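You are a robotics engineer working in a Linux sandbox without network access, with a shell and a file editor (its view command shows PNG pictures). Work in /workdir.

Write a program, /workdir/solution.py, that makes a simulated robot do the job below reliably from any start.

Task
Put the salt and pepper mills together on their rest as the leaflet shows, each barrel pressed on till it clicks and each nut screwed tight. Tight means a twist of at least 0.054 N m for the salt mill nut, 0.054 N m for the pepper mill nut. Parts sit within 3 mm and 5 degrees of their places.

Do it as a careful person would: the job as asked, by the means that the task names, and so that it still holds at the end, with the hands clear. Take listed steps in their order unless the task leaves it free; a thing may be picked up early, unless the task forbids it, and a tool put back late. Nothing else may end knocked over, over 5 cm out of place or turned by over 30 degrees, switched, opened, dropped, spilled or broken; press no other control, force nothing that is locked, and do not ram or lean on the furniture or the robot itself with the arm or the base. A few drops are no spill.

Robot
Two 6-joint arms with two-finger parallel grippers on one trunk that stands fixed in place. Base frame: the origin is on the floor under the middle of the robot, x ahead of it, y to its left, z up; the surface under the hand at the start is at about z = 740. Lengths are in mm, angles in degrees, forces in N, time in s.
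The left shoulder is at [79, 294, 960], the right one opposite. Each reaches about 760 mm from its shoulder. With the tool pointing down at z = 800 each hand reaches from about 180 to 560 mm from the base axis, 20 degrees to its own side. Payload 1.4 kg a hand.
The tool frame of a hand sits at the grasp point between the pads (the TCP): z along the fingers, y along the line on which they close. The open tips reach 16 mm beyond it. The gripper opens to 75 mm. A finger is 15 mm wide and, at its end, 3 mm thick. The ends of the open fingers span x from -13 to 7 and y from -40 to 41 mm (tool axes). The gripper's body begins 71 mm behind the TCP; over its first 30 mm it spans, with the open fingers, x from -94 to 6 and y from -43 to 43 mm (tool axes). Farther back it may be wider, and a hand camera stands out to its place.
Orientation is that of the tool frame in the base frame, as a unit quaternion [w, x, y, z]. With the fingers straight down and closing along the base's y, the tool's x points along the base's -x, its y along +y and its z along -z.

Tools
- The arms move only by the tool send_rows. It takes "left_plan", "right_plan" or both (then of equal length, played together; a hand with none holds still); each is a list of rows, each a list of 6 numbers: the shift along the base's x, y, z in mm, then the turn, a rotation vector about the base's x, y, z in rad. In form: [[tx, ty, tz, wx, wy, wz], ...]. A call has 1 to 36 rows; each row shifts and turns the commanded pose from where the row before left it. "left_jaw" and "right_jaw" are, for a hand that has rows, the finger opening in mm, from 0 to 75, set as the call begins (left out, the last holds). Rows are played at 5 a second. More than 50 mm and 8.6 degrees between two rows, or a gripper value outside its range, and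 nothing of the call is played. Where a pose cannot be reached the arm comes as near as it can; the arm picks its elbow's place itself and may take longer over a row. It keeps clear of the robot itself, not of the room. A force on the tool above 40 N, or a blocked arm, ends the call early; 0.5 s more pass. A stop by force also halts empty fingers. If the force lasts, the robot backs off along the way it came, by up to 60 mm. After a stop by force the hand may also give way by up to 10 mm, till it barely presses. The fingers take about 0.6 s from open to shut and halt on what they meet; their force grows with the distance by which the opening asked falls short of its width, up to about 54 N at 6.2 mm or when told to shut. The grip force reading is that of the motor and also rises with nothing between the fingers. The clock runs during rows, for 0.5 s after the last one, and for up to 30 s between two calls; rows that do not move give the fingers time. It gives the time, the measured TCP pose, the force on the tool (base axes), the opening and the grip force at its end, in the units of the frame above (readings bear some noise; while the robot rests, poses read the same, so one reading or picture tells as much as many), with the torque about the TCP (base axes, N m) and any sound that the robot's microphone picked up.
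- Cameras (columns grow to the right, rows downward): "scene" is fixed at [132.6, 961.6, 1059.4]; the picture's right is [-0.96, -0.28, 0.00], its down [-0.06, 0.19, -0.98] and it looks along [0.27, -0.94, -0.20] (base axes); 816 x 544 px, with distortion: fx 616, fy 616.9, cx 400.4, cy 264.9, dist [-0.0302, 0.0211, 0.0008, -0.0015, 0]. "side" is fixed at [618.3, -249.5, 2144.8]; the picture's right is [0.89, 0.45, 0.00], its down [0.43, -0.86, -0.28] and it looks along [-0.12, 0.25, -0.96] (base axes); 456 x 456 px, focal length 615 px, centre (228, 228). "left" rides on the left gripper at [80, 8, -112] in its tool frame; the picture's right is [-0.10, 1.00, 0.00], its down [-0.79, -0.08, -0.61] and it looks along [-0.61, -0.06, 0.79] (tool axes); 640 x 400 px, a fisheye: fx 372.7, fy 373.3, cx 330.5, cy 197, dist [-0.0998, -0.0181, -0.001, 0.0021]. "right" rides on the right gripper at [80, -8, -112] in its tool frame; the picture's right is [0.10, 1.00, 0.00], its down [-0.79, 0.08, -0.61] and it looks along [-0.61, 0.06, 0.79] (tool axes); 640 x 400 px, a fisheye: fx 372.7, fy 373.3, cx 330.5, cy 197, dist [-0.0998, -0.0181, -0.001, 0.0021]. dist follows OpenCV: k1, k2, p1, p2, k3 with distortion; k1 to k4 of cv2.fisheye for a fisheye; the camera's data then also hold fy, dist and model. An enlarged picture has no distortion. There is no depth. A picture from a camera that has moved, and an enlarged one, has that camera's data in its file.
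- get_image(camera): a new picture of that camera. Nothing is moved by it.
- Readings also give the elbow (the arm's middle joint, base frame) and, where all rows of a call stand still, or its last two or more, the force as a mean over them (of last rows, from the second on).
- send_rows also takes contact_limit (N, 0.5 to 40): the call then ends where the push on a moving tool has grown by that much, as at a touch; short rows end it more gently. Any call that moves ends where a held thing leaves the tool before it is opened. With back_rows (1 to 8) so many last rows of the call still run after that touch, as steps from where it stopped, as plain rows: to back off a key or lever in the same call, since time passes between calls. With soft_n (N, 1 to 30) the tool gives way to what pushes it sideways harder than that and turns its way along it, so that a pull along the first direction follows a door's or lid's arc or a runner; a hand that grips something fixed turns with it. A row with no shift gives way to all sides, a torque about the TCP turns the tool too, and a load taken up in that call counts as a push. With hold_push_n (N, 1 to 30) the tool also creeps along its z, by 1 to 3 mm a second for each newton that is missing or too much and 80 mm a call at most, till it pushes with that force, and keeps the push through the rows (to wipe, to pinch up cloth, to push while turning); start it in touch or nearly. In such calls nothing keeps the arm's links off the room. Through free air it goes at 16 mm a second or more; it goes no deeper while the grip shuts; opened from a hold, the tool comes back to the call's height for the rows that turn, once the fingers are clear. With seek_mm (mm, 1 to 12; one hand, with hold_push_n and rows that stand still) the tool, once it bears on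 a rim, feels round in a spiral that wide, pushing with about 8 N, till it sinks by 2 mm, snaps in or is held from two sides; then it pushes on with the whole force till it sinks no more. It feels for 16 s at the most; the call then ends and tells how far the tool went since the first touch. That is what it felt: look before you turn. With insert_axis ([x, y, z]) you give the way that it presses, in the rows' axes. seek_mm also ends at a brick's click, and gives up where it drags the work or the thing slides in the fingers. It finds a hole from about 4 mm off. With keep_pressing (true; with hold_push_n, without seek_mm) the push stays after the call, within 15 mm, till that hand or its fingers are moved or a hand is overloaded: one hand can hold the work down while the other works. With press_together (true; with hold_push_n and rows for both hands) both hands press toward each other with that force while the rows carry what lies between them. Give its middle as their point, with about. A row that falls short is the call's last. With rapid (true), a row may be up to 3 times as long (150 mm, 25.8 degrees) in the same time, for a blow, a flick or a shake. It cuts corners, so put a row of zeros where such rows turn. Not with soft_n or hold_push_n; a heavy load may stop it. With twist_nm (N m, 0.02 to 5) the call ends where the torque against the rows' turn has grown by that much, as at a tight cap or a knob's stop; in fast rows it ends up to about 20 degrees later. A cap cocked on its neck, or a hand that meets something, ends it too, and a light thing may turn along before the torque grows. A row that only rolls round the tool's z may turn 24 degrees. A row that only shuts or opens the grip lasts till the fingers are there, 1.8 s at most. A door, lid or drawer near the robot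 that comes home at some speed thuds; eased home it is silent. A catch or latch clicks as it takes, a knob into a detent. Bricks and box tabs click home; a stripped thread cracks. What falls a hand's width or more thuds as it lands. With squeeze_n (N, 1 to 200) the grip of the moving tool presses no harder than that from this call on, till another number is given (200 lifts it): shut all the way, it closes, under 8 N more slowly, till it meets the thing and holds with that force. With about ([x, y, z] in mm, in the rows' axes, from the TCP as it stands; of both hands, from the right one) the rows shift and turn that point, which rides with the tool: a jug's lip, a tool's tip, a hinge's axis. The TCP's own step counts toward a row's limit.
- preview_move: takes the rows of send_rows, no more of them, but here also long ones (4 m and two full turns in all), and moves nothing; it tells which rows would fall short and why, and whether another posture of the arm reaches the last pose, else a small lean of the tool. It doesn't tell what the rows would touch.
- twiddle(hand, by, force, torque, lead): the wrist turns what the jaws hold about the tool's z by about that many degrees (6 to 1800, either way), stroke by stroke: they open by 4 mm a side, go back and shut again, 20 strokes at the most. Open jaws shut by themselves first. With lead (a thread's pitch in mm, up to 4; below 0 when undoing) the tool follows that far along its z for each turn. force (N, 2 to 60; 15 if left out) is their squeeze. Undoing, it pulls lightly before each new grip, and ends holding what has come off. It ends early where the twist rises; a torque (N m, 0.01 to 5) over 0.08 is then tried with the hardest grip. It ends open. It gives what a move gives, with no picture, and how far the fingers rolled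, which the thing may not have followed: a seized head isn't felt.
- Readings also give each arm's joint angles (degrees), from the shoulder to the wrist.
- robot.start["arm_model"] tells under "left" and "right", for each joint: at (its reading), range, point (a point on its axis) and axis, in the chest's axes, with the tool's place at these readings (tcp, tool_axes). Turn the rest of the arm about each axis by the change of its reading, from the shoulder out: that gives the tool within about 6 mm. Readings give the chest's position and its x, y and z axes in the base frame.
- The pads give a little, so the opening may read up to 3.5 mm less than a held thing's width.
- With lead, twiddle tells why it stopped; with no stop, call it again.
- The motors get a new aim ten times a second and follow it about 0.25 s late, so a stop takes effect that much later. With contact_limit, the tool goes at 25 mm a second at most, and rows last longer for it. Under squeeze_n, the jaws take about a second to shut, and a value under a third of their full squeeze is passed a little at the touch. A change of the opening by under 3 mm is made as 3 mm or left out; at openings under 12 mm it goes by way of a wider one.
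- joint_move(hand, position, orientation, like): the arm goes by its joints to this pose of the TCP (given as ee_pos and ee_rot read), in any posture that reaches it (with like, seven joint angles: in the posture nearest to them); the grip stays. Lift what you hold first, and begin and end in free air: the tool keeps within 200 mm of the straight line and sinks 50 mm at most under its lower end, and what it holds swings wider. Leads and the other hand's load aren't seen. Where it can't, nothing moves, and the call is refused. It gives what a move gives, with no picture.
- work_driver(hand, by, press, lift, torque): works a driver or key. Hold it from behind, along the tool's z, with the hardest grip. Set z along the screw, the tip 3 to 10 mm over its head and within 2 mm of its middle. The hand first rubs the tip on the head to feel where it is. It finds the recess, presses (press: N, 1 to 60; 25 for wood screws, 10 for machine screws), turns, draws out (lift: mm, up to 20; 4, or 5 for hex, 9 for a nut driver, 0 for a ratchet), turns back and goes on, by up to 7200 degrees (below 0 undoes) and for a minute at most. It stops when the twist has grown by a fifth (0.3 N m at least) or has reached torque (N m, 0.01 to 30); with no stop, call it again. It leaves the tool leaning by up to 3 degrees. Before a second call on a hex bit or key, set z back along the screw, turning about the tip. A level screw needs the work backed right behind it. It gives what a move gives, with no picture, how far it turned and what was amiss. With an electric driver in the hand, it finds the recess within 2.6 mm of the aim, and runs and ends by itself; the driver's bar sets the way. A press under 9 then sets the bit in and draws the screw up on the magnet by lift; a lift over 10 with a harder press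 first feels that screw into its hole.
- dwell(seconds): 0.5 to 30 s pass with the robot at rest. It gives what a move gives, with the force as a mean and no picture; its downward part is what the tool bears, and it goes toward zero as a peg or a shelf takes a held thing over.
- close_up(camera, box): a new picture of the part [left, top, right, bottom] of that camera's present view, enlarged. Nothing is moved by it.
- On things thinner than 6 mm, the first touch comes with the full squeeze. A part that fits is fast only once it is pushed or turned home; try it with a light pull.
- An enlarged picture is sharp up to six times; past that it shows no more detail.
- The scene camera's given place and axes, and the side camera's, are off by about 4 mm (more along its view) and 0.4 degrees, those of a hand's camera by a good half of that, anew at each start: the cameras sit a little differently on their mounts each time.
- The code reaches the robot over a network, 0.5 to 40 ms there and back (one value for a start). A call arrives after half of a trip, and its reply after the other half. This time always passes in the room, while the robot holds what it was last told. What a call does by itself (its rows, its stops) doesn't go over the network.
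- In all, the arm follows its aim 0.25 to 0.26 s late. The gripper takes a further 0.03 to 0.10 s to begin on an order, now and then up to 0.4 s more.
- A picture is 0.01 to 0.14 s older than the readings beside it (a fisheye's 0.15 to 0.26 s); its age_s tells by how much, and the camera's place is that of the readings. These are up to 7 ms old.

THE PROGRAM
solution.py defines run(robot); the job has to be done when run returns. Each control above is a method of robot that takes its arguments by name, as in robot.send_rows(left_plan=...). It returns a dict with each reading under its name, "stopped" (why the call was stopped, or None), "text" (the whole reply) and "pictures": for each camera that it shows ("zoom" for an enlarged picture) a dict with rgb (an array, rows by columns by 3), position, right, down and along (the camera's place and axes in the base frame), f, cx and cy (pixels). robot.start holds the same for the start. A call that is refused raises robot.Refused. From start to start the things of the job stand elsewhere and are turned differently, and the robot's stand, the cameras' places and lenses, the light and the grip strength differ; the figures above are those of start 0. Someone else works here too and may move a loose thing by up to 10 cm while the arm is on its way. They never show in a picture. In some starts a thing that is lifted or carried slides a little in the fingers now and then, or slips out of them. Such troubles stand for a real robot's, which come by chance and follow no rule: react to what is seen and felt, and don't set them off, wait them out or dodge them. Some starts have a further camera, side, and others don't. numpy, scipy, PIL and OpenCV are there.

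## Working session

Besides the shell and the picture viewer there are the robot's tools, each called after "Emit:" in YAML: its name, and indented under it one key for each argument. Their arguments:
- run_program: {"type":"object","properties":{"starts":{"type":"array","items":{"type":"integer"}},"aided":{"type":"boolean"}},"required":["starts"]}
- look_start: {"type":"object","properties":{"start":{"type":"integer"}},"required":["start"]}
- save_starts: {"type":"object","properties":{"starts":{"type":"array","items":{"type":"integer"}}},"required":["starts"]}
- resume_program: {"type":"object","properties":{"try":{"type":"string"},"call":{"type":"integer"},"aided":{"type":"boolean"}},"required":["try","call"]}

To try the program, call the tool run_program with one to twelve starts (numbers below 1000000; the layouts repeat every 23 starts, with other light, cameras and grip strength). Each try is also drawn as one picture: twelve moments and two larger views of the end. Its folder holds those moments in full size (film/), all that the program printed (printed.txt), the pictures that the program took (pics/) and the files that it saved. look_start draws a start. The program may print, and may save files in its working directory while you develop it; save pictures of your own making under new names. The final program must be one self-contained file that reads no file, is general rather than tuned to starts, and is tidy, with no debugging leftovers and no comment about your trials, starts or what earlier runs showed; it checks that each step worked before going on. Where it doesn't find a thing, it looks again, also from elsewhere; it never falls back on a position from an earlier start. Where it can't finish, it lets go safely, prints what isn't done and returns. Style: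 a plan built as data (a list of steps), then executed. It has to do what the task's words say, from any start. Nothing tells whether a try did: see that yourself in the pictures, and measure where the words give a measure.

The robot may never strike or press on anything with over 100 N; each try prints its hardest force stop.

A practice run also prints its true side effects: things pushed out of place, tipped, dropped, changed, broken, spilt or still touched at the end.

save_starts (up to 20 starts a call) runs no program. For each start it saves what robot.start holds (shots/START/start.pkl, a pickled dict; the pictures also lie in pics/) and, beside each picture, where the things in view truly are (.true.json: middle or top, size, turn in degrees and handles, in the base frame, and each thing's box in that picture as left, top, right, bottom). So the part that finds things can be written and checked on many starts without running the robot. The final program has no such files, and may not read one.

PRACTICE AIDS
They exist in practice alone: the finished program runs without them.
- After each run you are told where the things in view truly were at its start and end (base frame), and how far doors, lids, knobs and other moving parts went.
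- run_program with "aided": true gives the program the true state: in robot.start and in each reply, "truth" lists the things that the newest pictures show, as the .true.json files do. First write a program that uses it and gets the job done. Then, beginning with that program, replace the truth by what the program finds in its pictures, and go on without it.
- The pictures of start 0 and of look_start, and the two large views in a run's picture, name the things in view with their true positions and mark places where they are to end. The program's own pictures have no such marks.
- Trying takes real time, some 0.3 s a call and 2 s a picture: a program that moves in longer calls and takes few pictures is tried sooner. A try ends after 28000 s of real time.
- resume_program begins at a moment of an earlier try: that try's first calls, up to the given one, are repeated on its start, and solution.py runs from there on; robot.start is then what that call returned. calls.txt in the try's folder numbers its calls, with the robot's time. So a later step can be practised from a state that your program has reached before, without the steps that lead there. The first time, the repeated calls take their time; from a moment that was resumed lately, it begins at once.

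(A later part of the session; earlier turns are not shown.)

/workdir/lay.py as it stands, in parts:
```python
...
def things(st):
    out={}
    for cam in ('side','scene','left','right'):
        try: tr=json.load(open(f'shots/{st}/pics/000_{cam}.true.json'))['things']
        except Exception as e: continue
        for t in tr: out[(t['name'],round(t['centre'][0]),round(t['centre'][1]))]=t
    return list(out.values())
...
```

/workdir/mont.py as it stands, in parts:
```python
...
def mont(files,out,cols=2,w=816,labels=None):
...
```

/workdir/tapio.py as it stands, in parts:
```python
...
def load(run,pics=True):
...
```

```bash
cd /workdir && cat m/c_vision.py; cat t_det.py; cat dev.py; cat tapio.py; cat mont.py; cat x1.py; cat lay.py
```

```text
from b_shapes import *


# ---------------------------------------------------------------- pictures and model fitting

FINGER_HULLS = [Hull([(x, y, z) for x, z, thick in outline for y in (0, thick)]) for outline in (
    ((4, 15, 3), (-6, 15, 3), (5, -14, 8.5), (-32, -14, 5)),
    ((5, -14, 8.5), (-32, -14, 5), (5, -55, 26), (6, -72, 26), (-70, -58, 22), (-70, -72, 26)))]
PALM_HULL = Hull(box_corners((-94, -48, -101), (6, 48, -65)))
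Fit = namedtuple('Fit', 'pose support samples information')


def hand_hides(eye, points, opening, grow):
    """Which points the hand hides from the eye, all in tool axes."""
    hidden = PALM_HULL.hides(eye, points, grow)
    for mirror, hull in itertools.product(([1, 1, 1], [1, -1, 1]), FINGER_HULLS):
        hidden |= hull.hides(eye * mirror - [0, opening / 2, 0], points * mirror - [0, opening / 2, 0], grow)
    return hidden


def thinned(edges, count):
    return pick_edges(edges, np.linspace(0, len(edges.points) - 1, count).astype(int))


def sample(image, pixels):
    flat = pixels.reshape(-1, 2).astype(np.float32)
    grid = np.resize(flat, (len(flat) // 1024 + 1, 1024, 2))
    values = cv2.remap(image, grid, None, cv2.INTER_LINEAR, borderMode=cv2.BORDER_REPLICATE)
    return values.reshape(-1, image.shape[2])[:len(flat)].reshape(pixels.shape[:-1] + (-1,))


class View:
    """An enlarged picture, with its edges as a field of doubled angles at several scales."""

    def __init__(self, picture):
        self.rgb = picture['rgb']
        self.f, self.centre = picture['f'], np.array([picture['cx'], picture['cy']]) - 0.5
        self.size = np.array(self.rgb.shape[1::-1])
        self.image = cv2.GaussianBlur((self.rgb.astype(np.float32) / 255 + 0.01) ** 0.7, (0, 0), 0.8)
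        gx, gy = (cv2.Sobel(self.image, -1, *order, scale=1 / 8) for order in ((1, 0), (0, 1)))
        doubled = np.dstack([(gx * gx - gy * gy).sum(2), 2 * (gx * gy).sum(2)])
        power = np.hypot(doubled[..., 0], doubled[..., 1])
        self.floor = max(0.009, 3.5 * np.sqrt(np.percentile(power[::4, ::4], 35)))
        crest = cv2.Canny((gx * 8000).astype(np.int16), (gy * 8000).astype(np.int16), 16, 16, L2gradient=True) > 0
        self.fields = {'crest': doubled * (crest / (power + self.floor ** 2))[..., None].astype(np.float32)}

    def field(self, level):
        if level not in self.fields:
            pooled = cv2.resize(self.fields['crest'], None, fx=0.5 ** level, fy=0.5 ** level, interpolation=cv2.INTER_AREA)
            pooled = cv2.GaussianBlur(pooled, (0, 0), 0.9) * np.float32(2.4 * 2 ** level)
            self.fields[level] = pooled / np.maximum(np.hypot(pooled[..., :1], pooled[..., 1:]), 1)
        return self.fields[level]

    def project(self, points):
        return points[..., :2] / np.maximum(points[..., 2:], 1) * self.f + self.centre

    def rays(self, pixels):
        return np.concatenate([(pixels - self.centre) / self.f, np.ones(pixels.shape[:-1] + (1,))], -1)

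    def holds(self, pixels, margin=4):
        return ((pixels > margin) & (pixels < self.size - 1 - margin)).all(-1)

    def agreement(self, edges, level):
        """How well the picture bears out each edge sample (camera axes), from 0 to 1, and its pixel."""
        P, T = edges
        pixels = self.project(P)
        tx, ty = T[..., 0] * P[..., 2] - P[..., 0] * T[..., 2], T[..., 1] * P[..., 2] - P[..., 1] * T[..., 2]
        seen = sample(self.field(level), (pixels + 0.5) * 0.5 ** level - 0.5)
        along = np.maximum((seen[..., 0] * (ty * ty - tx * tx) - seen[..., 1] * 2 * tx * ty) / (tx * tx + ty * ty + 1e-9), 0)
        return along ** 2 / (np.hypot(seen[..., 0], seen[..., 1]) + 1e-3), pixels

    def match(self, edges, reach):
        """The nearest edge across each sample: its weight, its offset in pixels, and the sample's plane."""
        P, T = edges
        pixels, plane = self.project(P), unit(np.cross(T, P))
        normal = unit(plane[:, :2])
        tangent = normal[:, ::-1] * [1, -1]
        offsets = np.arange(-int(reach) - 3, int(reach) + 4)
        strip = sample(self.image, pixels[:, None, None] + offsets[:, None, None] * normal[:, None, None]
                       + np.array([-1.5, 0, 1.5])[:, None] * tangent[:, None, None])
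        across = ((strip[:, 2:] - strip[:, :-2]).mean(2) ** 2).sum(-1) / 4
        along = ((strip[:, 1:-1, 2] - strip[:, 1:-1, 0]) ** 2).sum(-1) / 9
        quality = across / (across + self.floor ** 2 + 6 * along)
        slope = np.sqrt(across)
        peak = (slope[:, 1:-1] >= slope[:, :-2]) & (slope[:, 1:-1] > slope[:, 2:])
        merit = peak * quality[:, 1:-1] * slope[:, 1:-1] ** 0.3 * np.exp(-0.5 * (offsets[2:-2] / (0.6 * reach)) ** 2)
        i, j = np.arange(len(P)), merit.argmax(1)
        a, b, c = slope[i, j], slope[i, j + 1], slope[i, j + 2]
        offset = offsets[j + 2] + np.clip(0.5 * (a - c) / np.minimum(a - 2 * b + c, -1e-9), -0.5, 0.5)
        return (merit[i, j] > 0) * quality[i, j + 1] * self.holds(pixels), offset, plane


def normal_motion(view, T, edges, plane):
    """Pixels that each edge sample (in the thing's axes) moves across itself for a twist of the thing."""
    pixels_a_mm = view.f / carry(T, edges.points)[:, 2] / np.linalg.norm(plane[:, :2], axis=1)
    own = plane @ T[:3, :3]
    return np.c_[own, np.cross(edges.points, own)] * pixels_a_mm[:, None]


def twisted(T, twists):
    out = shift(*twists[:, :3].T)
    out[:, :3, :3] = Rotation.from_rotvec(twists[:, 3:]).as_matrix()
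    return T @ out


def grid(*axes):
    return np.stack(np.meshgrid(*axes, indexing='ij'), -1).reshape(-1, len(axes))


def best_apart(places, scores, gap, count):
    """Indices of the best scores whose places keep at least the gap between them."""
    chosen, free = [], np.ones(len(scores), bool)
    while free.any() and len(chosen) < count:
        chosen.append(np.where(free, scores, -np.inf).argmax())
        free &= np.abs(places - places[chosen[-1]]).max(1) > gap
    return chosen


def search(view, T, root, edges):
    """Likely poses within a Gaussian prior about T; the columns of root are its axes."""
    seen = moved_edges(T, edges)
    motion = normal_motion(view, T, edges, unit(np.cross(seen.tangents, seen.points))) @ root
    _, spread, axes = np.linalg.svd(motion / np.sqrt(len(motion)), full_matrices=False)
    spread, basis = np.maximum(spread, 1e-3), root @ axes.T
    level = 1
    while level < 5 and np.prod(2 * np.floor(3.5 * spread / 2 ** level) + 1) > 4000:
        level += 1
    places, reach = np.zeros((1, 6)), 3.5 * spread
    for level in range(level, 0, -1):
        steps = np.minimum(np.floor(reach / 2 ** level), 20)
        places = (places[:, None] + grid(*(np.arange(-n, n + 1) * 2 ** level for n in steps))).reshape(-1, 6)
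        odds = ((places / spread) ** 2).sum(1)
        places, odds = places[odds < 20], odds[odds < 20]
        agreement, pixels = view.agreement(moved_edges(twisted(T, places / spread @ basis.T), thinned(edges, 100)), level)
        scores = (agreement * view.holds(pixels)).mean(1) - 0.008 * odds
        places = places[best_apart(places, scores, 1.5 * 2 ** level, 5 if level > 1 else 3)]
        reach = np.minimum(3.5 * spread, 2 ** (level - 1))
    return twisted(T, places / spread @ basis.T)


def refine(view, T, prior, root, edges_at):
    """Gauss-Newton on the edges from the pose T, held to the Gaussian prior."""
    for step, reach in enumerate((4, 4, 3, 2.5, 2, 2)):
        if step in (0, 3):
            edges = edges_at(T)
        if len(edges.points) < 12:
            return None
        weight, offset, plane = view.match(moved_edges(T, edges), reach)
        motion = normal_motion(view, T, edges, plane)
        support = (weight / (1 + (offset / 1.2) ** 4)).mean()
        weight = weight / (1 + (2.5 * offset / reach) ** 2) ** 2 / 0.7 ** 2
        information = motion.T @ (motion * weight[:, None])
        off = to_twist(inverse(prior) @ T)
        pull = motion.T @ (weight * offset) + information @ off
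        T = prior @ from_twist(root @ np.linalg.solve(root.T @ information @ root + np.eye(6), root.T @ pull))
    return Fit(T, support, len(edges.points), (information, pull))


def fit(view, prior, covariance, edges_at):
    """The best pose of a thing in camera axes, given a prior and its visible edges for any pose."""
    values, vectors = np.linalg.eigh(covariance)
    root = vectors * np.sqrt(np.maximum(values, 1e-12))
    edges = edges_at(prior)
    if len(edges.points) < 12:
        return None
    fits = [refine(view, T, prior, root, edges_at) for T in search(view, prior, root, edges)]

    def merit(found):
        return found.support - 0.008 * (np.linalg.solve(root, to_twist(inverse(prior) @ found.pose)) ** 2).sum()

    return max(filter(None, fits), key=merit, default=None)


class Template:
    """A shape's edges from every direction, to try many poses at once."""

    def __init__(self, shape):
        self.shape = shape
        angles = np.arange(0, 181, 5) * DEG if shape.round else [0.0]
        views = [thinned(shape.edges(shape.centre + 400 * np.array([np.sin(a), 0, np.cos(a)])), 120) for a in angles]
        self.edges = Edges(*(np.array(field, np.float32) for field in zip(*views)))

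    def scores(self, view, open_view, poses, level, every):
        """The mean agreement for each pose in camera axes; what the picture cannot show counts a little."""
        which = np.zeros(len(poses), int)
        if self.shape.round:
            eye = unit(inverse(poses)[:, :3, 3] - self.shape.centre)
            which = np.round(np.arccos(eye[:, 2]) / (5 * DEG)).astype(int)
            poses = poses @ spin(2, np.arctan2(eye[:, 1], eye[:, 0]))
        edges = Edges(*(field[:, every // 2::every][which] for field in self.edges))
        agreement, pixels = view.agreement(moved_edges(poses.astype(np.float32), edges), level)
        cells = np.clip(pixels / 8, 0, np.array(open_view.shape[::-1]) - 1).astype(int)
        return np.where(view.holds(pixels) & open_view[cells[..., 1], cells[..., 0]], agreement, 0.15).mean(1)


def detect(view, camera, open_view, template, resting, spots, count):
    """The best (score, pose) for a shape that lies on the table as resting says.

    spots(step) gives the places on the table to try; open_view marks the 8 px cells that show the table.
    """
    shape, from_base = template.shape, inverse(camera)
    size = np.ptp(shape.corners, axis=0)
    period = shape.period if not shape.round else 2 * np.pi * (abs(resting[2, 2]) < 0.5)
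    anywhere = spots(20)
    if not len(anywhere):
        return []
    pixels_a_mm = view.f / np.percentile(carry(from_base, np.c_[anywhere, np.full(len(anywhere), TABLE)])[:, 2], 30)
    level = int(np.clip(np.log2(pixels_a_mm * np.sort(size)[1] / 6), 1, 4))
    step = 1.2 * 2 ** level / pixels_a_mm
    turns = max(1, round(period * size.max() / 2.5 / step))
    turn_step = period / turns
    places = spots(step)
    places = np.c_[np.repeat(places, turns, 0), np.tile(np.arange(turns) * turn_step, len(places))]

    def poses(at):
        return shift(at[:, 0], at[:, 1], TABLE) @ spin(2, at[:, 2]) @ resting

    def rate(at, level, every):
        return np.concatenate([template.scores(view, open_view, from_base @ poses(part), level, every)
                               for part in np.array_split(at, len(at) // 8000 + 1)])

    if not len(places):
        return []
    places = places[np.argsort(-rate(places, level, 6))[:1500]]
    places = places[best_apart(places / [step, step, turn_step + 1e-9], rate(places, level, 2), 1.5, 6 * count)]
    around = grid([-1, 0, 1], [-1, 0, 1], [-1, 0, 1] if period else [0])
    for _ in range(level + 1):
        step, turn_step, level = step / 2, turn_step / 2, max(level - 1, 1)
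        trials = places[:, None] + around * [step, step, turn_step]
        scores = rate(trials.reshape(-1, 3), level, 1).reshape(len(places), -1)
        places, scores = trials[np.arange(len(places)), scores.argmax(1)], scores.max(1)
    return [(scores[i], poses(places)[i]) for i in best_apart(places[:, :2], scores, size.min() / 2, count)]
import sys,time; sys.path.insert(0,'m')
from c_vision import *
from tapio import *; from lay import things; from mont import mont
np.set_printoptions(precision=2,suppress=True,linewidth=200)
def mount(side):
    m=SIDES[side]; R=spin(2,-0.1*m)@spin(1,-37.7*DEG)@spin(2,np.pi/2); return shift(79.5,-7.9*m,-112.5)@R
TP={k:Template(s) for k,s in SHAPES.items() if k!='shaft'}
REST={k:np.eye(4) for k in TP}; REST['barrel']=shift(z=26.3)@spin(1,91.2*DEG)@shift(z=-42)
run=sys.argv[1]; L=load(run); tr=things(int(run.split('start')[1])); out=[]
for n,kw,r in L:
    if n=='get_image': last=r; side=kw['camera']
    if n!='close_up' or kw['box'][0]!=190: continue
    t0=time.time(); p=r['pictures']['zoom']; v=View(p); tool=forward(side,np.delete(last[side+'_joint angles'],2)*DEG); cam=tool@mount(side)
    if not out: print(cam[:3],p['right'],p['down'],p['along'],p['position'])
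    px=grid(np.arange(80)*8+4.,np.arange(80)*8+4.)[:,::-1]; M=mount(side)
    ov=~hand_hides(M[:3,3],carry(M,v.rays(px)*300),75,3).reshape(80,80)
    busy=cv2.blur((np.hypot(*v.fields['crest'].transpose(2,0,1))>.5).astype(np.float32),(41,41))
    def spots(step):
        g=grid(np.arange(170,820,step),np.arange(-600,550,step)); X=carry(inverse(cam),np.c_[g,0*g[:,0]+750]); u=v.project(X); ok=v.holds(u,10)&(X[:,2]<600); g,u=g[ok],u[ok].astype(int)
        return g[ov[u[:,1]//8,u[:,0]//8]]
    im=bgr(p).copy(); s=''
    for k in TP:
        t1=time.time(); D=detect(v,cam,ov,TP[k],REST[k],spots,3); s+=f' {k}[{time.time()-t1:.1f}]'
        for sc,T in D:
            c=carry(T,SHAPES[k].centre[None])[0]; near=min(tr,key=lambda t:np.linalg.norm(c[:2]-t['centre'][:2])); d=np.linalg.norm(c[:2]-near['centre'][:2]); good=near['name'].endswith(k) and d<30
            if sc>.3: s+=f" {sc:.2f}{'*' if good else ''}"
            if sc>.4:
                Mo=inverse(cam)@T
                for u in v.project(carry(Mo,SHAPES[k].edges(inverse(Mo)[:3,3]).points))[::2]: cv2.circle(im,tuple(u.astype(int)),1,(0,255,0) if good else (0,0,255),-1)
                cv2.putText(im,f'{k[:3]}{sc:.2f}',tuple(v.project(carry(Mo,np.zeros((1,3))))[0].astype(int)+[-20,-20+12*list(TP).index(k)]),0,.6,(0,255,255),1)
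    print(round(v.floor,3),s,flush=True); out.append(im)
mont([out[i] for i in (0,1,2,5,6,7,8,9,10,12,13,14)],'pics/m.png',4,490)
# ---- development harness (never part of the final program)
import pickle, time, sys
np.set_printoptions(precision=2,suppress=True,linewidth=200)
class Tap:
    def __init__(s,robot):
        s.robot=robot; s.start=robot.start; s.Refused=robot.Refused; s.f=open('tap.pkl','wb'); s.n=0; s.t={}
        s.put('start',{},robot.start)
    def put(s,name,kw,r):
        r=dict(r); r['pictures']={k:dict(v,rgb=cv2.imencode('.png',v['rgb'],[cv2.IMWRITE_PNG_COMPRESSION,1])[1] if KEEP else None) for k,v in r.get('pictures',{}).items()}
        pickle.dump((name,kw,r),s.f); s.f.flush()
    def __getattr__(s,name):
        def call(**kw):
            t=time.time(); r=getattr(s.robot,name)(**kw); s.n+=1; a=s.t.setdefault(name,[0,0]); a[0]+=1; a[1]+=time.time()-t
            s.put(name,kw,r); return r
        return call
KEEP=True
import pickle,cv2,numpy as np
def load(run,pics=True):
    out=[]; f=open(f'/workdir/runs/{run}/tap.pkl','rb')
    while True:
        try: n,kw,r=pickle.load(f)
        except (EOFError,pickle.UnpicklingError): return out
        if pics:
            for p in r['pictures'].values():
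                if p['rgb'] is not None: p['rgb']=cv2.imdecode(p['rgb'],1)
        out.append((n,kw,r))
def bgr(p,g=.75): return (255*(p['rgb'][...,::-1]/255.)**g).astype(np.uint8)
import cv2, numpy as np, sys
def mont(files,out,cols=2,w=816,labels=None):
    ims=[]
    for i,f in enumerate(files):
        im=cv2.imread(f) if isinstance(f,str) else f
        im=cv2.resize(im,(w,int(round(im.shape[0]*w/im.shape[1]))),interpolation=cv2.INTER_AREA)
        cv2.putText(im,str(labels[i]) if labels else (f.split('/')[-1][:-4] if isinstance(f,str) else str(i)),(4,16),0,0.55,(0,255,255),1)
        ims.append(im)
    rows=[]
    for i in range(0,len(ims),cols):
        r=ims[i:i+cols]; h=max(x.shape[0] for x in r)
        r=[np.pad(x,((0,h-x.shape[0]),(0,0),(0,0))) for x in r]+[np.zeros((h,w,3),np.uint8)]*(cols-len(r))
        rows.append(np.hstack(r))
    cv2.imwrite(out,np.vstack(rows))
if __name__=='__main__':
    mont(sys.argv[3:],'/workdir/pics/m.png',int(sys.argv[1]),int(sys.argv[2]))
def run(robot):
    robot=Tap(robot); cmd={}
    for h in SIDES:
        w,x,y,z=robot.start[h+'_ee_rot']; cmd[h]=pose(robot.start[h+'_ee_pos'],Rotation.from_quat([x,y,z,w]).as_matrix())
    def go(h,T):
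        q0=joints_for(h,cmd[h])[0]; q1,room=joints_for(h,T); assert room>0,(h,T)
        n=int(max(np.linalg.norm(T[:3,3]-cmd[h][:3,3])/30,np.abs(q1-q0).max()/(4*DEG)))+1; rows=[]
        for t in list(np.linspace(0,1,n+1)[1:])+[1,1]:
            B=forward(h,q0+(q1-q0)*t); rows.append([float(v) for v in np.r_[B[:3,3]-cmd[h][:3,3],Rotation.from_matrix(B[:3,:3]@cmd[h][:3,:3].T).as_rotvec()]]); cmd[h]=B
        r=robot.send_rows(**{h+'_plan':rows})
        if r['stopped'] or 'reach' in r['text']: print(r['text'][-300:])
    park=lambda h:go(h,shift(250,-360*SIDES[h],990)@tool_turn(0,0))
    park('left')
    for h in ('right','left'):
        S=[(280,-10),(390,2),(470,15),(500,28)]
        for y,(x,p) in [(100,s) for s in S]+[(330,s) for s in S[::-1]]:
            go(h,shift(x,-y*SIDES[h],970)@tool_turn(0,p*DEG))
            robot.get_image(camera=h)
            for box in ([60,0,280,170],[190,0,470,300],[380,0,600,170]): robot.close_up(camera=h,box=box)
        park(h)
    print(robot.t)
import json,numpy as np,sys,pickle
sys.path.insert(0,'src')
from k0 import *
def things(st):
    out={}
    for cam in ('side','scene','left','right'):
        try: tr=json.load(open(f'shots/{st}/pics/000_{cam}.true.json'))['things']
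        except Exception as e: continue
        for t in tr: out[(t['name'],round(t['centre'][0]),round(t['centre'][1]))]=t
    return list(out.values())
if __name__=='__main__':
  for st in range(23):
    T=things(st); s=''
    for t in sorted(T,key=lambda t:t['name'].split()[-1]):
        c=t['centre']; n=t['name'].split(); nm=(n[0][0] if n[0] in('salt','pepper') else '')+n[-1][:3]
        s+=f" {nm}({c[0]:.0f},{c[1]:.0f}"+(f",{t['yaw']:.0f}" if n[-1] in('rest','barrel') else '')+')'
    print(st,len(T),s)
```

```bash
cd /workdir && sed -i "s/    if n=='get_image': last=r; side=kw\['camera'\]/    if n=='send_rows': last=r\n    if n=='get_image': side=kw['camera']/" t_det.py && export OMP_NUM_THREADS=1 && time python3 t_det.py 014_start10 2>&1 | tail -40
```

```text
[[  -0.1     0.88    0.47  220.47]
 [   1.      0.08    0.06 -109.15]
 [   0.01    0.47   -0.88 1094.32]] [-0.09  1.    0.01] [0.88 0.08 0.47] [ 0.47  0.06 -0.88] [ 220.4 -109.9 1094.7]
0.018  rest[0.1] 0.81* 0.56* 0.31 holder[0.2] 0.46 0.45 0.44 foot[0.0] 0.44* 0.43 0.40 ring[0.0] 0.36 0.33 0.32 sleeve[0.0] 0.36 0.33 0.31 barrel[0.1] 0.38 0.38 0.37* collar[0.0] 0.37 0.32 0.32 head[0.0] 0.82 0.76* 0.72 nut[0.0] 0.58 0.36 0.30
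0.02  rest[0.1] 0.40 0.36* 0.32* holder[0.2] 0.50 0.49 0.47 foot[0.0] 0.65* 0.44 ring[0.0] 0.60* 0.46 0.46* sleeve[0.0] 0.39 0.34 0.34 barrel[0.1] 0.70* 0.49 0.47 collar[0.0] 0.48 0.46 0.44 head[0.0] 0.82 0.70 0.63* nut[0.0] 0.61 0.49 0.47
0.019  rest[0.1] 0.34 0.31 0.31 holder[0.2] 0.53 0.50 0.48 foot[0.0] 0.36 0.30 ring[0.0] 0.64* 0.54 0.47* sleeve[0.0] 0.43 0.42 0.37 barrel[0.1] 0.75* 0.56 0.50 collar[0.0] 0.67* 0.57 0.44 head[0.0] 0.43 0.37 0.32 nut[0.0] 0.69 0.48 0.48
0.018  rest[0.1] 0.37 0.32 0.32 holder[0.2] 0.56 0.51 0.47 foot[0.0] ring[0.0] 0.58* 0.48 0.44 sleeve[0.0] 0.43 0.43 0.34 barrel[0.1] 0.53 0.49 0.47 collar[0.0] 0.52 0.49 0.43 head[0.0] 0.46 0.43 0.31 nut[0.0] 0.44 0.43 0.41
0.019  rest[0.1] 0.32 holder[0.2] 0.50 0.49 0.49 foot[0.0] ring[0.0] 0.40 0.40 0.33 sleeve[0.0] 0.42 0.38 0.36 barrel[0.3] 0.53 0.53 0.45 collar[0.0] 0.55 0.43 0.33* head[0.0] 0.45 0.36 0.33 nut[0.0] 0.37 0.37 0.36
0.019  rest[0.1] holder[0.2] 0.55 0.55 0.47 foot[0.0] 0.31 ring[0.0] 0.41 sleeve[0.0] 0.79* 0.34 0.33 barrel[0.1] 0.49 0.44 0.43 collar[0.0] 0.57* 0.30 head[0.0] 0.35 0.35 0.34 nut[0.0] 0.51 0.37 0.37
0.018  rest[0.1] holder[0.2] 0.50 0.45 0.44 foot[0.0] 0.50* 0.33 0.31* ring[0.0] 0.42 0.40 0.33 sleeve[0.0] 0.80* 0.42 0.34 barrel[0.1] 0.40 0.38 0.38 collar[0.0] 0.58* 0.46 0.38 head[0.0] 0.59 0.37 0.32 nut[0.0] 0.51* 0.45 0.41
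0.017  rest[0.1] 0.50* 0.36* 0.33 holder[0.2] 0.42 0.38 0.35 foot[0.0] 0.50 ring[0.0] 0.32 0.30 sleeve[0.0] 0.79* 0.33 0.33 barrel[0.1] 0.46 collar[0.0] 0.32 0.32 head[0.0] 0.74 0.35 0.33 nut[0.0] 0.50* 0.39 0.36
0.014  rest[0.1] holder[0.2] foot[0.0] 0.32 ring[0.0] 0.70* 0.33 0.31 sleeve[0.0] 0.35 0.35 0.33 barrel[0.1] 0.34 collar[0.0] 0.37 head[0.0] 0.77* 0.53* 0.35 nut[0.0] 0.49 0.36 0.36
0.016  rest[0.1] 0.33 holder[0.2] 0.60 0.56 0.52 foot[0.0] 0.61* 0.42 ring[0.0] 0.75* 0.41 0.40 sleeve[0.0] 0.47 0.45 0.44 barrel[0.1] 0.57 0.52 0.49 collar[0.0] 0.77* 0.43 0.37 head[0.0] 0.63* 0.58 0.46* nut[0.0] 0.58 0.52 0.47
0.016  rest[0.1] 0.34 0.30 holder[0.2] 0.56 0.56 0.55 foot[0.0] 0.41 0.35 ring[0.0] 0.76* 0.49* 0.42 sleeve[0.0] 0.46 0.45 0.45 barrel[0.1] 0.57 0.53 0.53 collar[0.0] 0.77* 0.39 0.37 head[0.0] 0.86* 0.37 0.34 nut[0.0] 0.65 0.62 0.59
0.015  rest[0.1] 0.36 0.32 holder[0.2] 0.60 0.56 0.54 foot[0.0] 0.40 ring[0.0] 0.46 sleeve[0.0] 0.46 0.43 0.43 barrel[0.1] 0.57 0.52 0.49 collar[0.0] 0.75* 0.32 0.31 head[0.0] 0.36 0.34 0.33 nut[0.0] 0.62 0.61 0.57
0.019  rest[0.1] holder[0.2] 0.44 0.41 0.41 foot[0.0] ring[0.0] sleeve[0.0] 0.39 0.39 0.38 barrel[0.1] 0.54 0.48 0.44 collar[0.0] 0.33 head[0.0] 0.32 0.32 nut[0.0] 0.41 0.36 0.33
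0.022  rest[0.1] holder[0.2] 0.49 0.46 0.45 foot[0.0] ring[0.0] 0.35 0.34 sleeve[0.0] 0.51 0.45 0.43 barrel[0.1] 0.49 0.48 0.44 collar[0.0] 0.38 0.38 0.37 head[0.0] 0.31 0.30 nut[0.0] 0.58 0.56 0.52
0.019  rest[0.1] 0.33 0.31 holder[0.2] 0.46 0.46 0.46 foot[0.0] 0.31 ring[0.0] 0.33 0.33 0.32 sleeve[0.0] 0.55 0.53 0.51 barrel[0.1] 0.38 0.37 0.35 collar[0.0] 0.41 0.38 0.37 head[0.0] 0.50* 0.34 0.32 nut[0.0] 0.57 0.55 0.54
0.014  rest[0.1] holder[0.2] 0.61 0.52 0.52 foot[0.0] 0.33 0.33 ring[0.0] 0.38 0.37 0.35 sleeve[0.0] 0.61 0.58 0.54 barrel[0.1] 0.44 0.41 0.39 collar[0.0] 0.40 0.37 0.37 head[0.0] 0.35 0.33 0.32 nut[0.0] 0.60 0.58 0.57
real	0m10.400s
user	0m10.590s
sys	0m0.140s
```

View /workdir/pics/m.png

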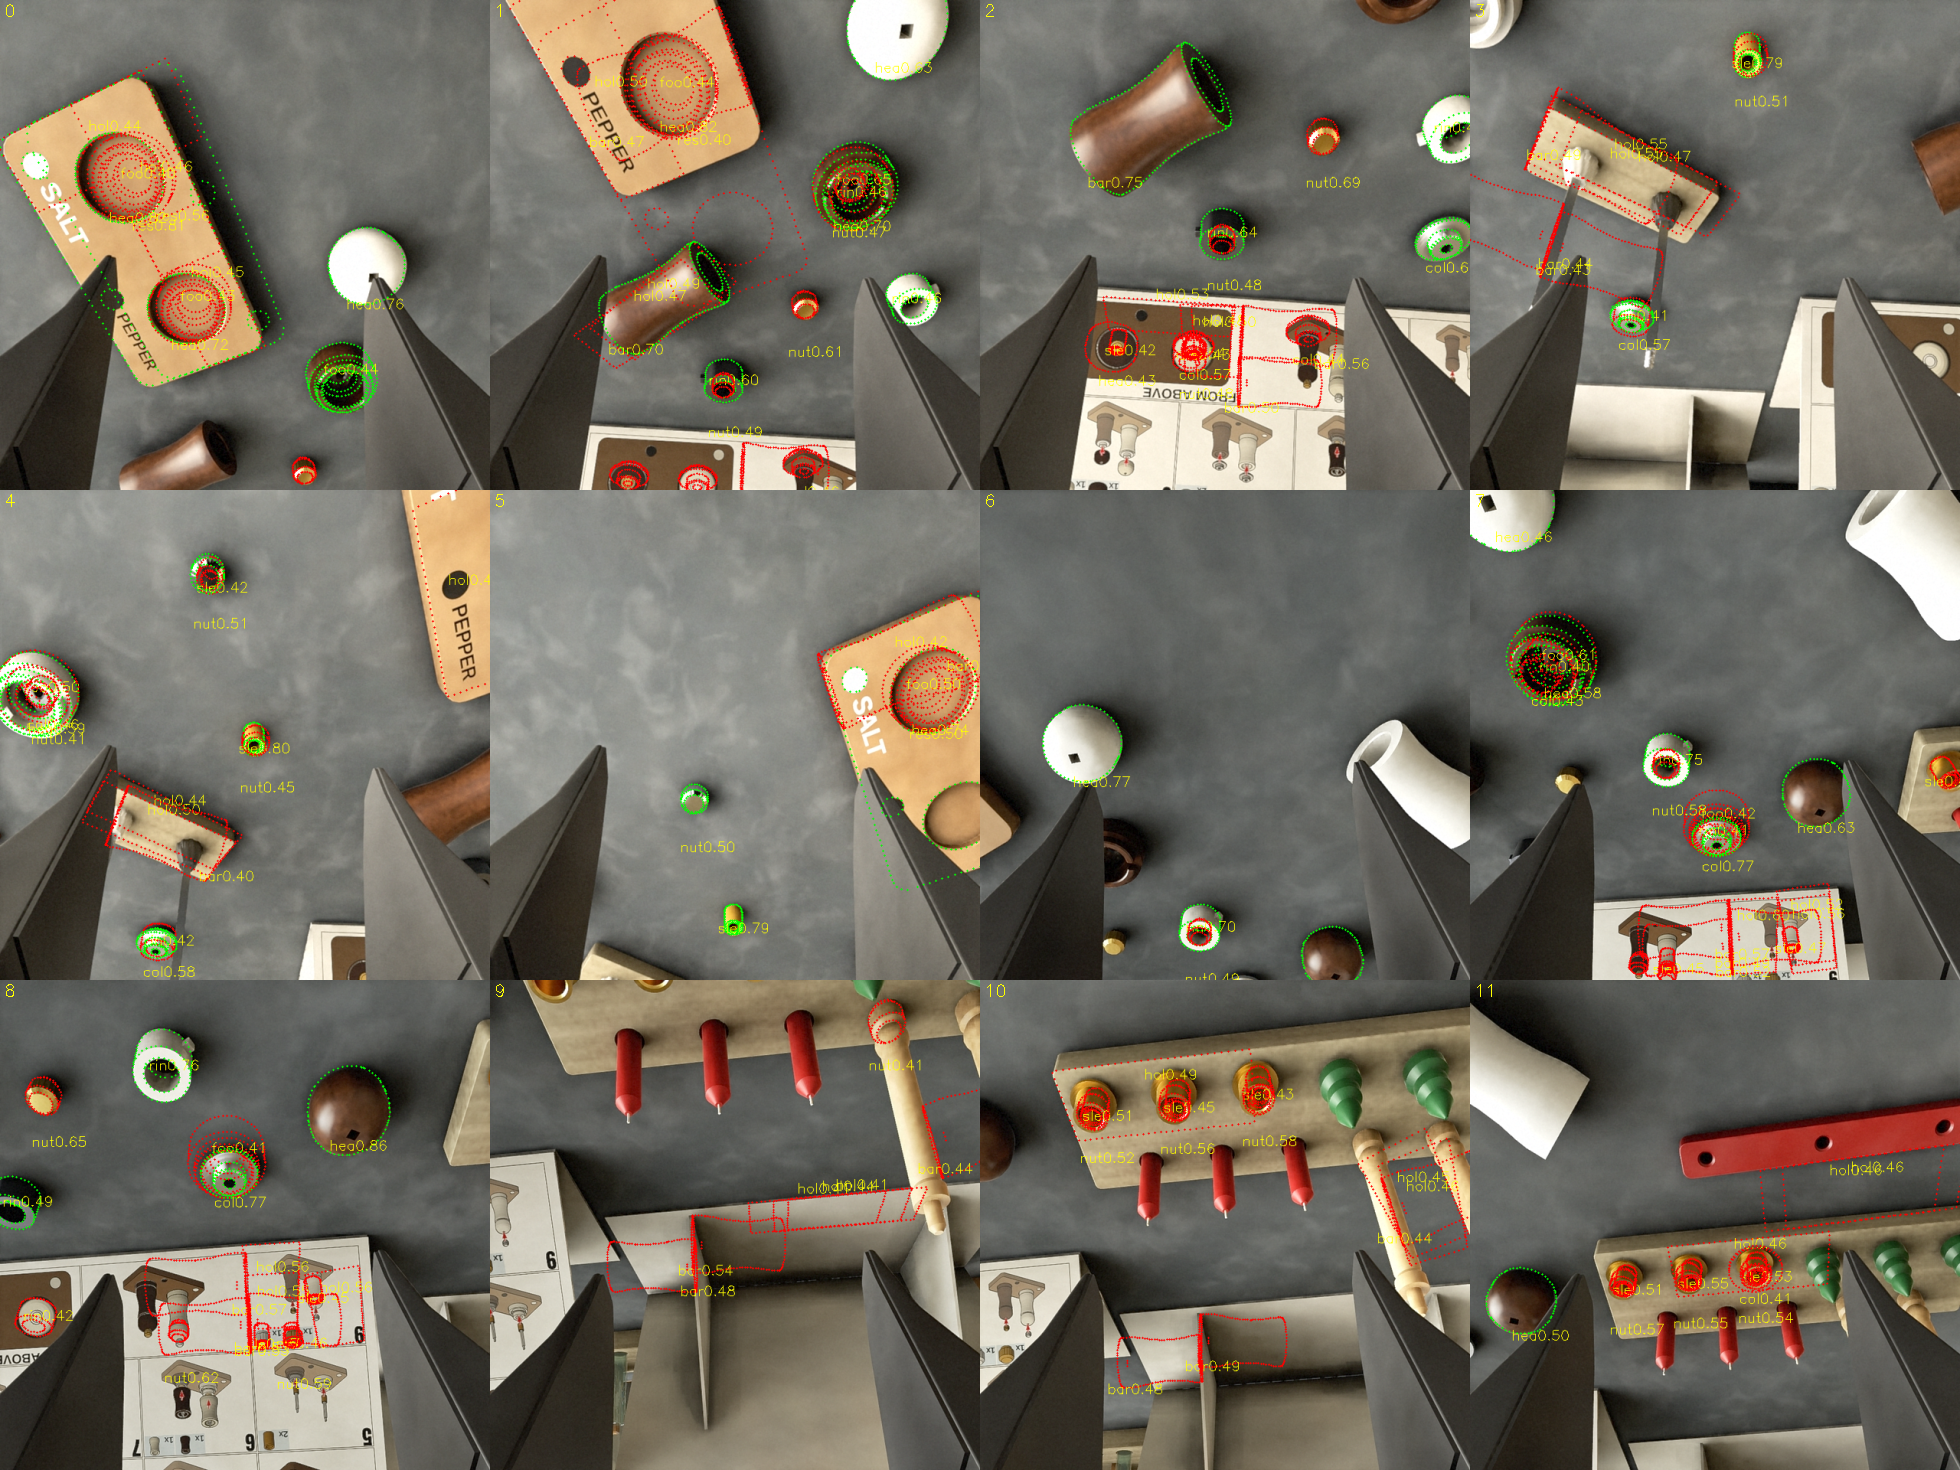

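```bash
cd /workdir && grep -n "def fq" -A14 old/a2.py; python3 - <<'E'
import sys; sys.path.insert(0,'m')
from tapio import *; from lay import things
import numpy as np, collections
L=load('014_start10'); r=L[0][2]; print({k:(v if k not in('pictures','arm_model','text') else '..') for k,v in r.items()}); print({k:v for k,v in r['pictures']['left'].items() if k!='rgb'})
print([ (n,{k:v for k,v in r['pictures']['zoom'].items() if k in('f','cx','cy')},kw) for n,kw,r in L if n=='close_up'][:3])
R=collections.defaultdict(list)
for st in range(34):
    for t in things(st): R[t['name']].append(t['centre']+list(t['size']))
for k,v in R.items(): v=np.array(v); print(k,len(v),v.min(0).round(),v.max(0).round())
E
```

```text
4:def fq(r,h):
5-    q=getq(r,h); p,R=getpose(r,h); p0,R0=fk(h,q); J=np.array([np.r_[(fk(h,q+1e-5*e)[0]-p0),Rot.from_matrix(fk(h,q+1e-5*e)[1]@R0.T).as_rotvec()]/1e-5 for e in np.eye(6)]).T
6-    w=np.r_[[1/.12]*3,[1/.0008]*3]; A=np.vstack([J*w[:,None],np.eye(6)/.0006]); b=np.r_[np.r_[p-p0,Rot.from_matrix(R@R0.T).as_rotvec()]*w,np.zeros(6)]
7-    return q+np.linalg.lstsq(A,b,rcond=None)[0]
8-if __name__=='__main__':
9-  by={}
10-  for i,l in enumerate(log):
11-    if 'Q' not in l or i<2: continue
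12-    q=fq(l['r'],h); e=np.degrees(l['Q'][-1]-q); t=l['tag']
13-    if t.startswith('step') and i>1: s=np.sign(l['Q'][-1]-log[i-1]['Q'][-1]); by.setdefault(t,[]).append((e,s))
14-    else: by.setdefault(t,[]).append((e,l['cmd'][0]-getpose(l['r'],h)[0]))
15-  for t in by:
16-    E=np.array([e for e,s in by[t]]); S=np.array([s for e,s in by[t]]); print(t)
17-    if t.startswith('step'):
18-        for j in range(6): print('   ',j,'+',np.sort(E[S[:,j]>0,j]),'-',np.sort(E[S[:,j]<0,j]))
{'stopped': None, 'text': '..', 'clock': 0.0, 'left_ee_pos': [314.8, 113.8, 960.7], 'left_ee_rot': [-0.002, -0.001, 1.0, 0.004], 'left_force': [0.0, 1.3, 0.4], 'left_moment': [-0.02, 0.02, 0.02], 'left_opening': 74.9, 'left_grip_force': 0.1, 'left_joint angles': [32.1, 18.0, 0.0, 88.1, 74.3, 90.4, 32.2], 'left_elbow': [145.9, 246.1, 1210.9], 'right_ee_pos': [239.3, -486.7, 1007.9], 'right_ee_rot': [0.001, 0.0, 1.0, -0.005], 'right_force': [0.3, 0.4, 0.1], 'right_moment': [-0.02, 0.03, 0.02], 'right_opening': 74.9, 'right_grip_force': 0.0, 'right_joint angles': [-39.6, 3.9, 0.0, 94.2, 81.4, 90.4, -39.6], 'right_elbow': [89.1, -323.9, 1222.9], 'chest position': [-0.2, -0.1, 960.0], 'chest axes': [[1.0, 0.0, 0.0], [0.0, 1.0, 0.0], [0.0, 0.0, 1.0]], 'pictures': '..', 'arm_model': '..'}
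{'position': array([ 235. ,  120.9, 1073.3]), 'right': array([0.1 , 1.  , 0.01]), 'down': array([ 0.79, -0.08,  0.61]), 'along': array([ 0.61, -0.05, -0.79]), 'f': 372.7, 'cx': 330.5, 'cy': 197.0, 'fy': 373.3, 'dist': array([-0.1 , -0.02, -0.  ,  0.  ]), 'model': 'fisheye', 'age_s': 0.239}
[('close_up', {'f': 538.1, 'cx': 713.4, 'cy': 599.0}, {'camera': 'right', 'box': [60, 0, 280, 170]}), ('close_up', {'f': 660.7, 'cx': 321.2, 'cy': 437.3}, {'camera': 'right', 'box': [190, 0, 470, 300]}), ('close_up', {'f': 542.6, 'cx': -72.9, 'cy': 599.7}, {'camera': 'right', 'box': [380, 0, 600, 170]})]
mill rest 34 [ 337. -176.  750.  200.  104.   20.] [562. 144. 750. 200. 104.  20.]
salt mill foot 34 [ 270. -462.  754.   53.   53.   28.] [645. 194. 754.  53.  53.  28.]
salt mill shaft 34 [ 476. -413.  828.   23.   23.  150.] [694. -15. 828.  23.  23. 150.]
salt burr ring 34 [211.  41. 751.  43.  33.  22.] [694. 410. 751.  43.  33.  22.]
spacer sleeve 68 [ 271. -526.  751.   14.   14.   22.] [732. 390. 751.  14.  14.  22.]
guide collar 68 [ 281. -530.  749.   41.   41.   19.] [751. 429. 749.  41.  41.  19.]
salt mill head 34 [ 266. -136.  758.   52.   52.   36.] [645. 360. 758.  52.  52.  36.]
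pepper mill foot 34 [269. -21. 754.  53.  53.  28.] [599. 452. 754.  53.  53.  28.]
pepper mill shaft 34 [ 497. -356.  828.   23.   23.  150.] [685.  49. 828.  23.  23. 150.]
pepper burr ring 34 [ 235. -457.  751.   43.   33.   22.] [722. 129. 751.  43.  33.  22.]
pepper mill head 34 [ 248. -207.  758.   52.   52.   36.] [627. 401. 758.  52.  52.  36.]
salt mill barrel 34 [ 345. -175.  766.   53.   53.   84.] [671. 392. 766.  53.  53.  84.]
salt mill nut 34 [ 319. -411.  749.   20.   20.   18.] [752.   5. 749.  20.  20.  18.]
pepper mill barrel 34 [ 432. -423.  766.   53.   53.   84.] [756. -47. 766.  53.  53.  84.]
```

```bash
cd /workdir && python3 - <<'E'
from mont import mont; import os
f=[f'shots/{s}/pics/000_side.png' for s in range(23) if os.path.exists(f'shots/{s}/pics/000_side.png')]
mont(f[:12],'pics/m.png',4,456,[x.split('/')[1] for x in f[:12]]); print(len(f))
E
```

```text
23
```

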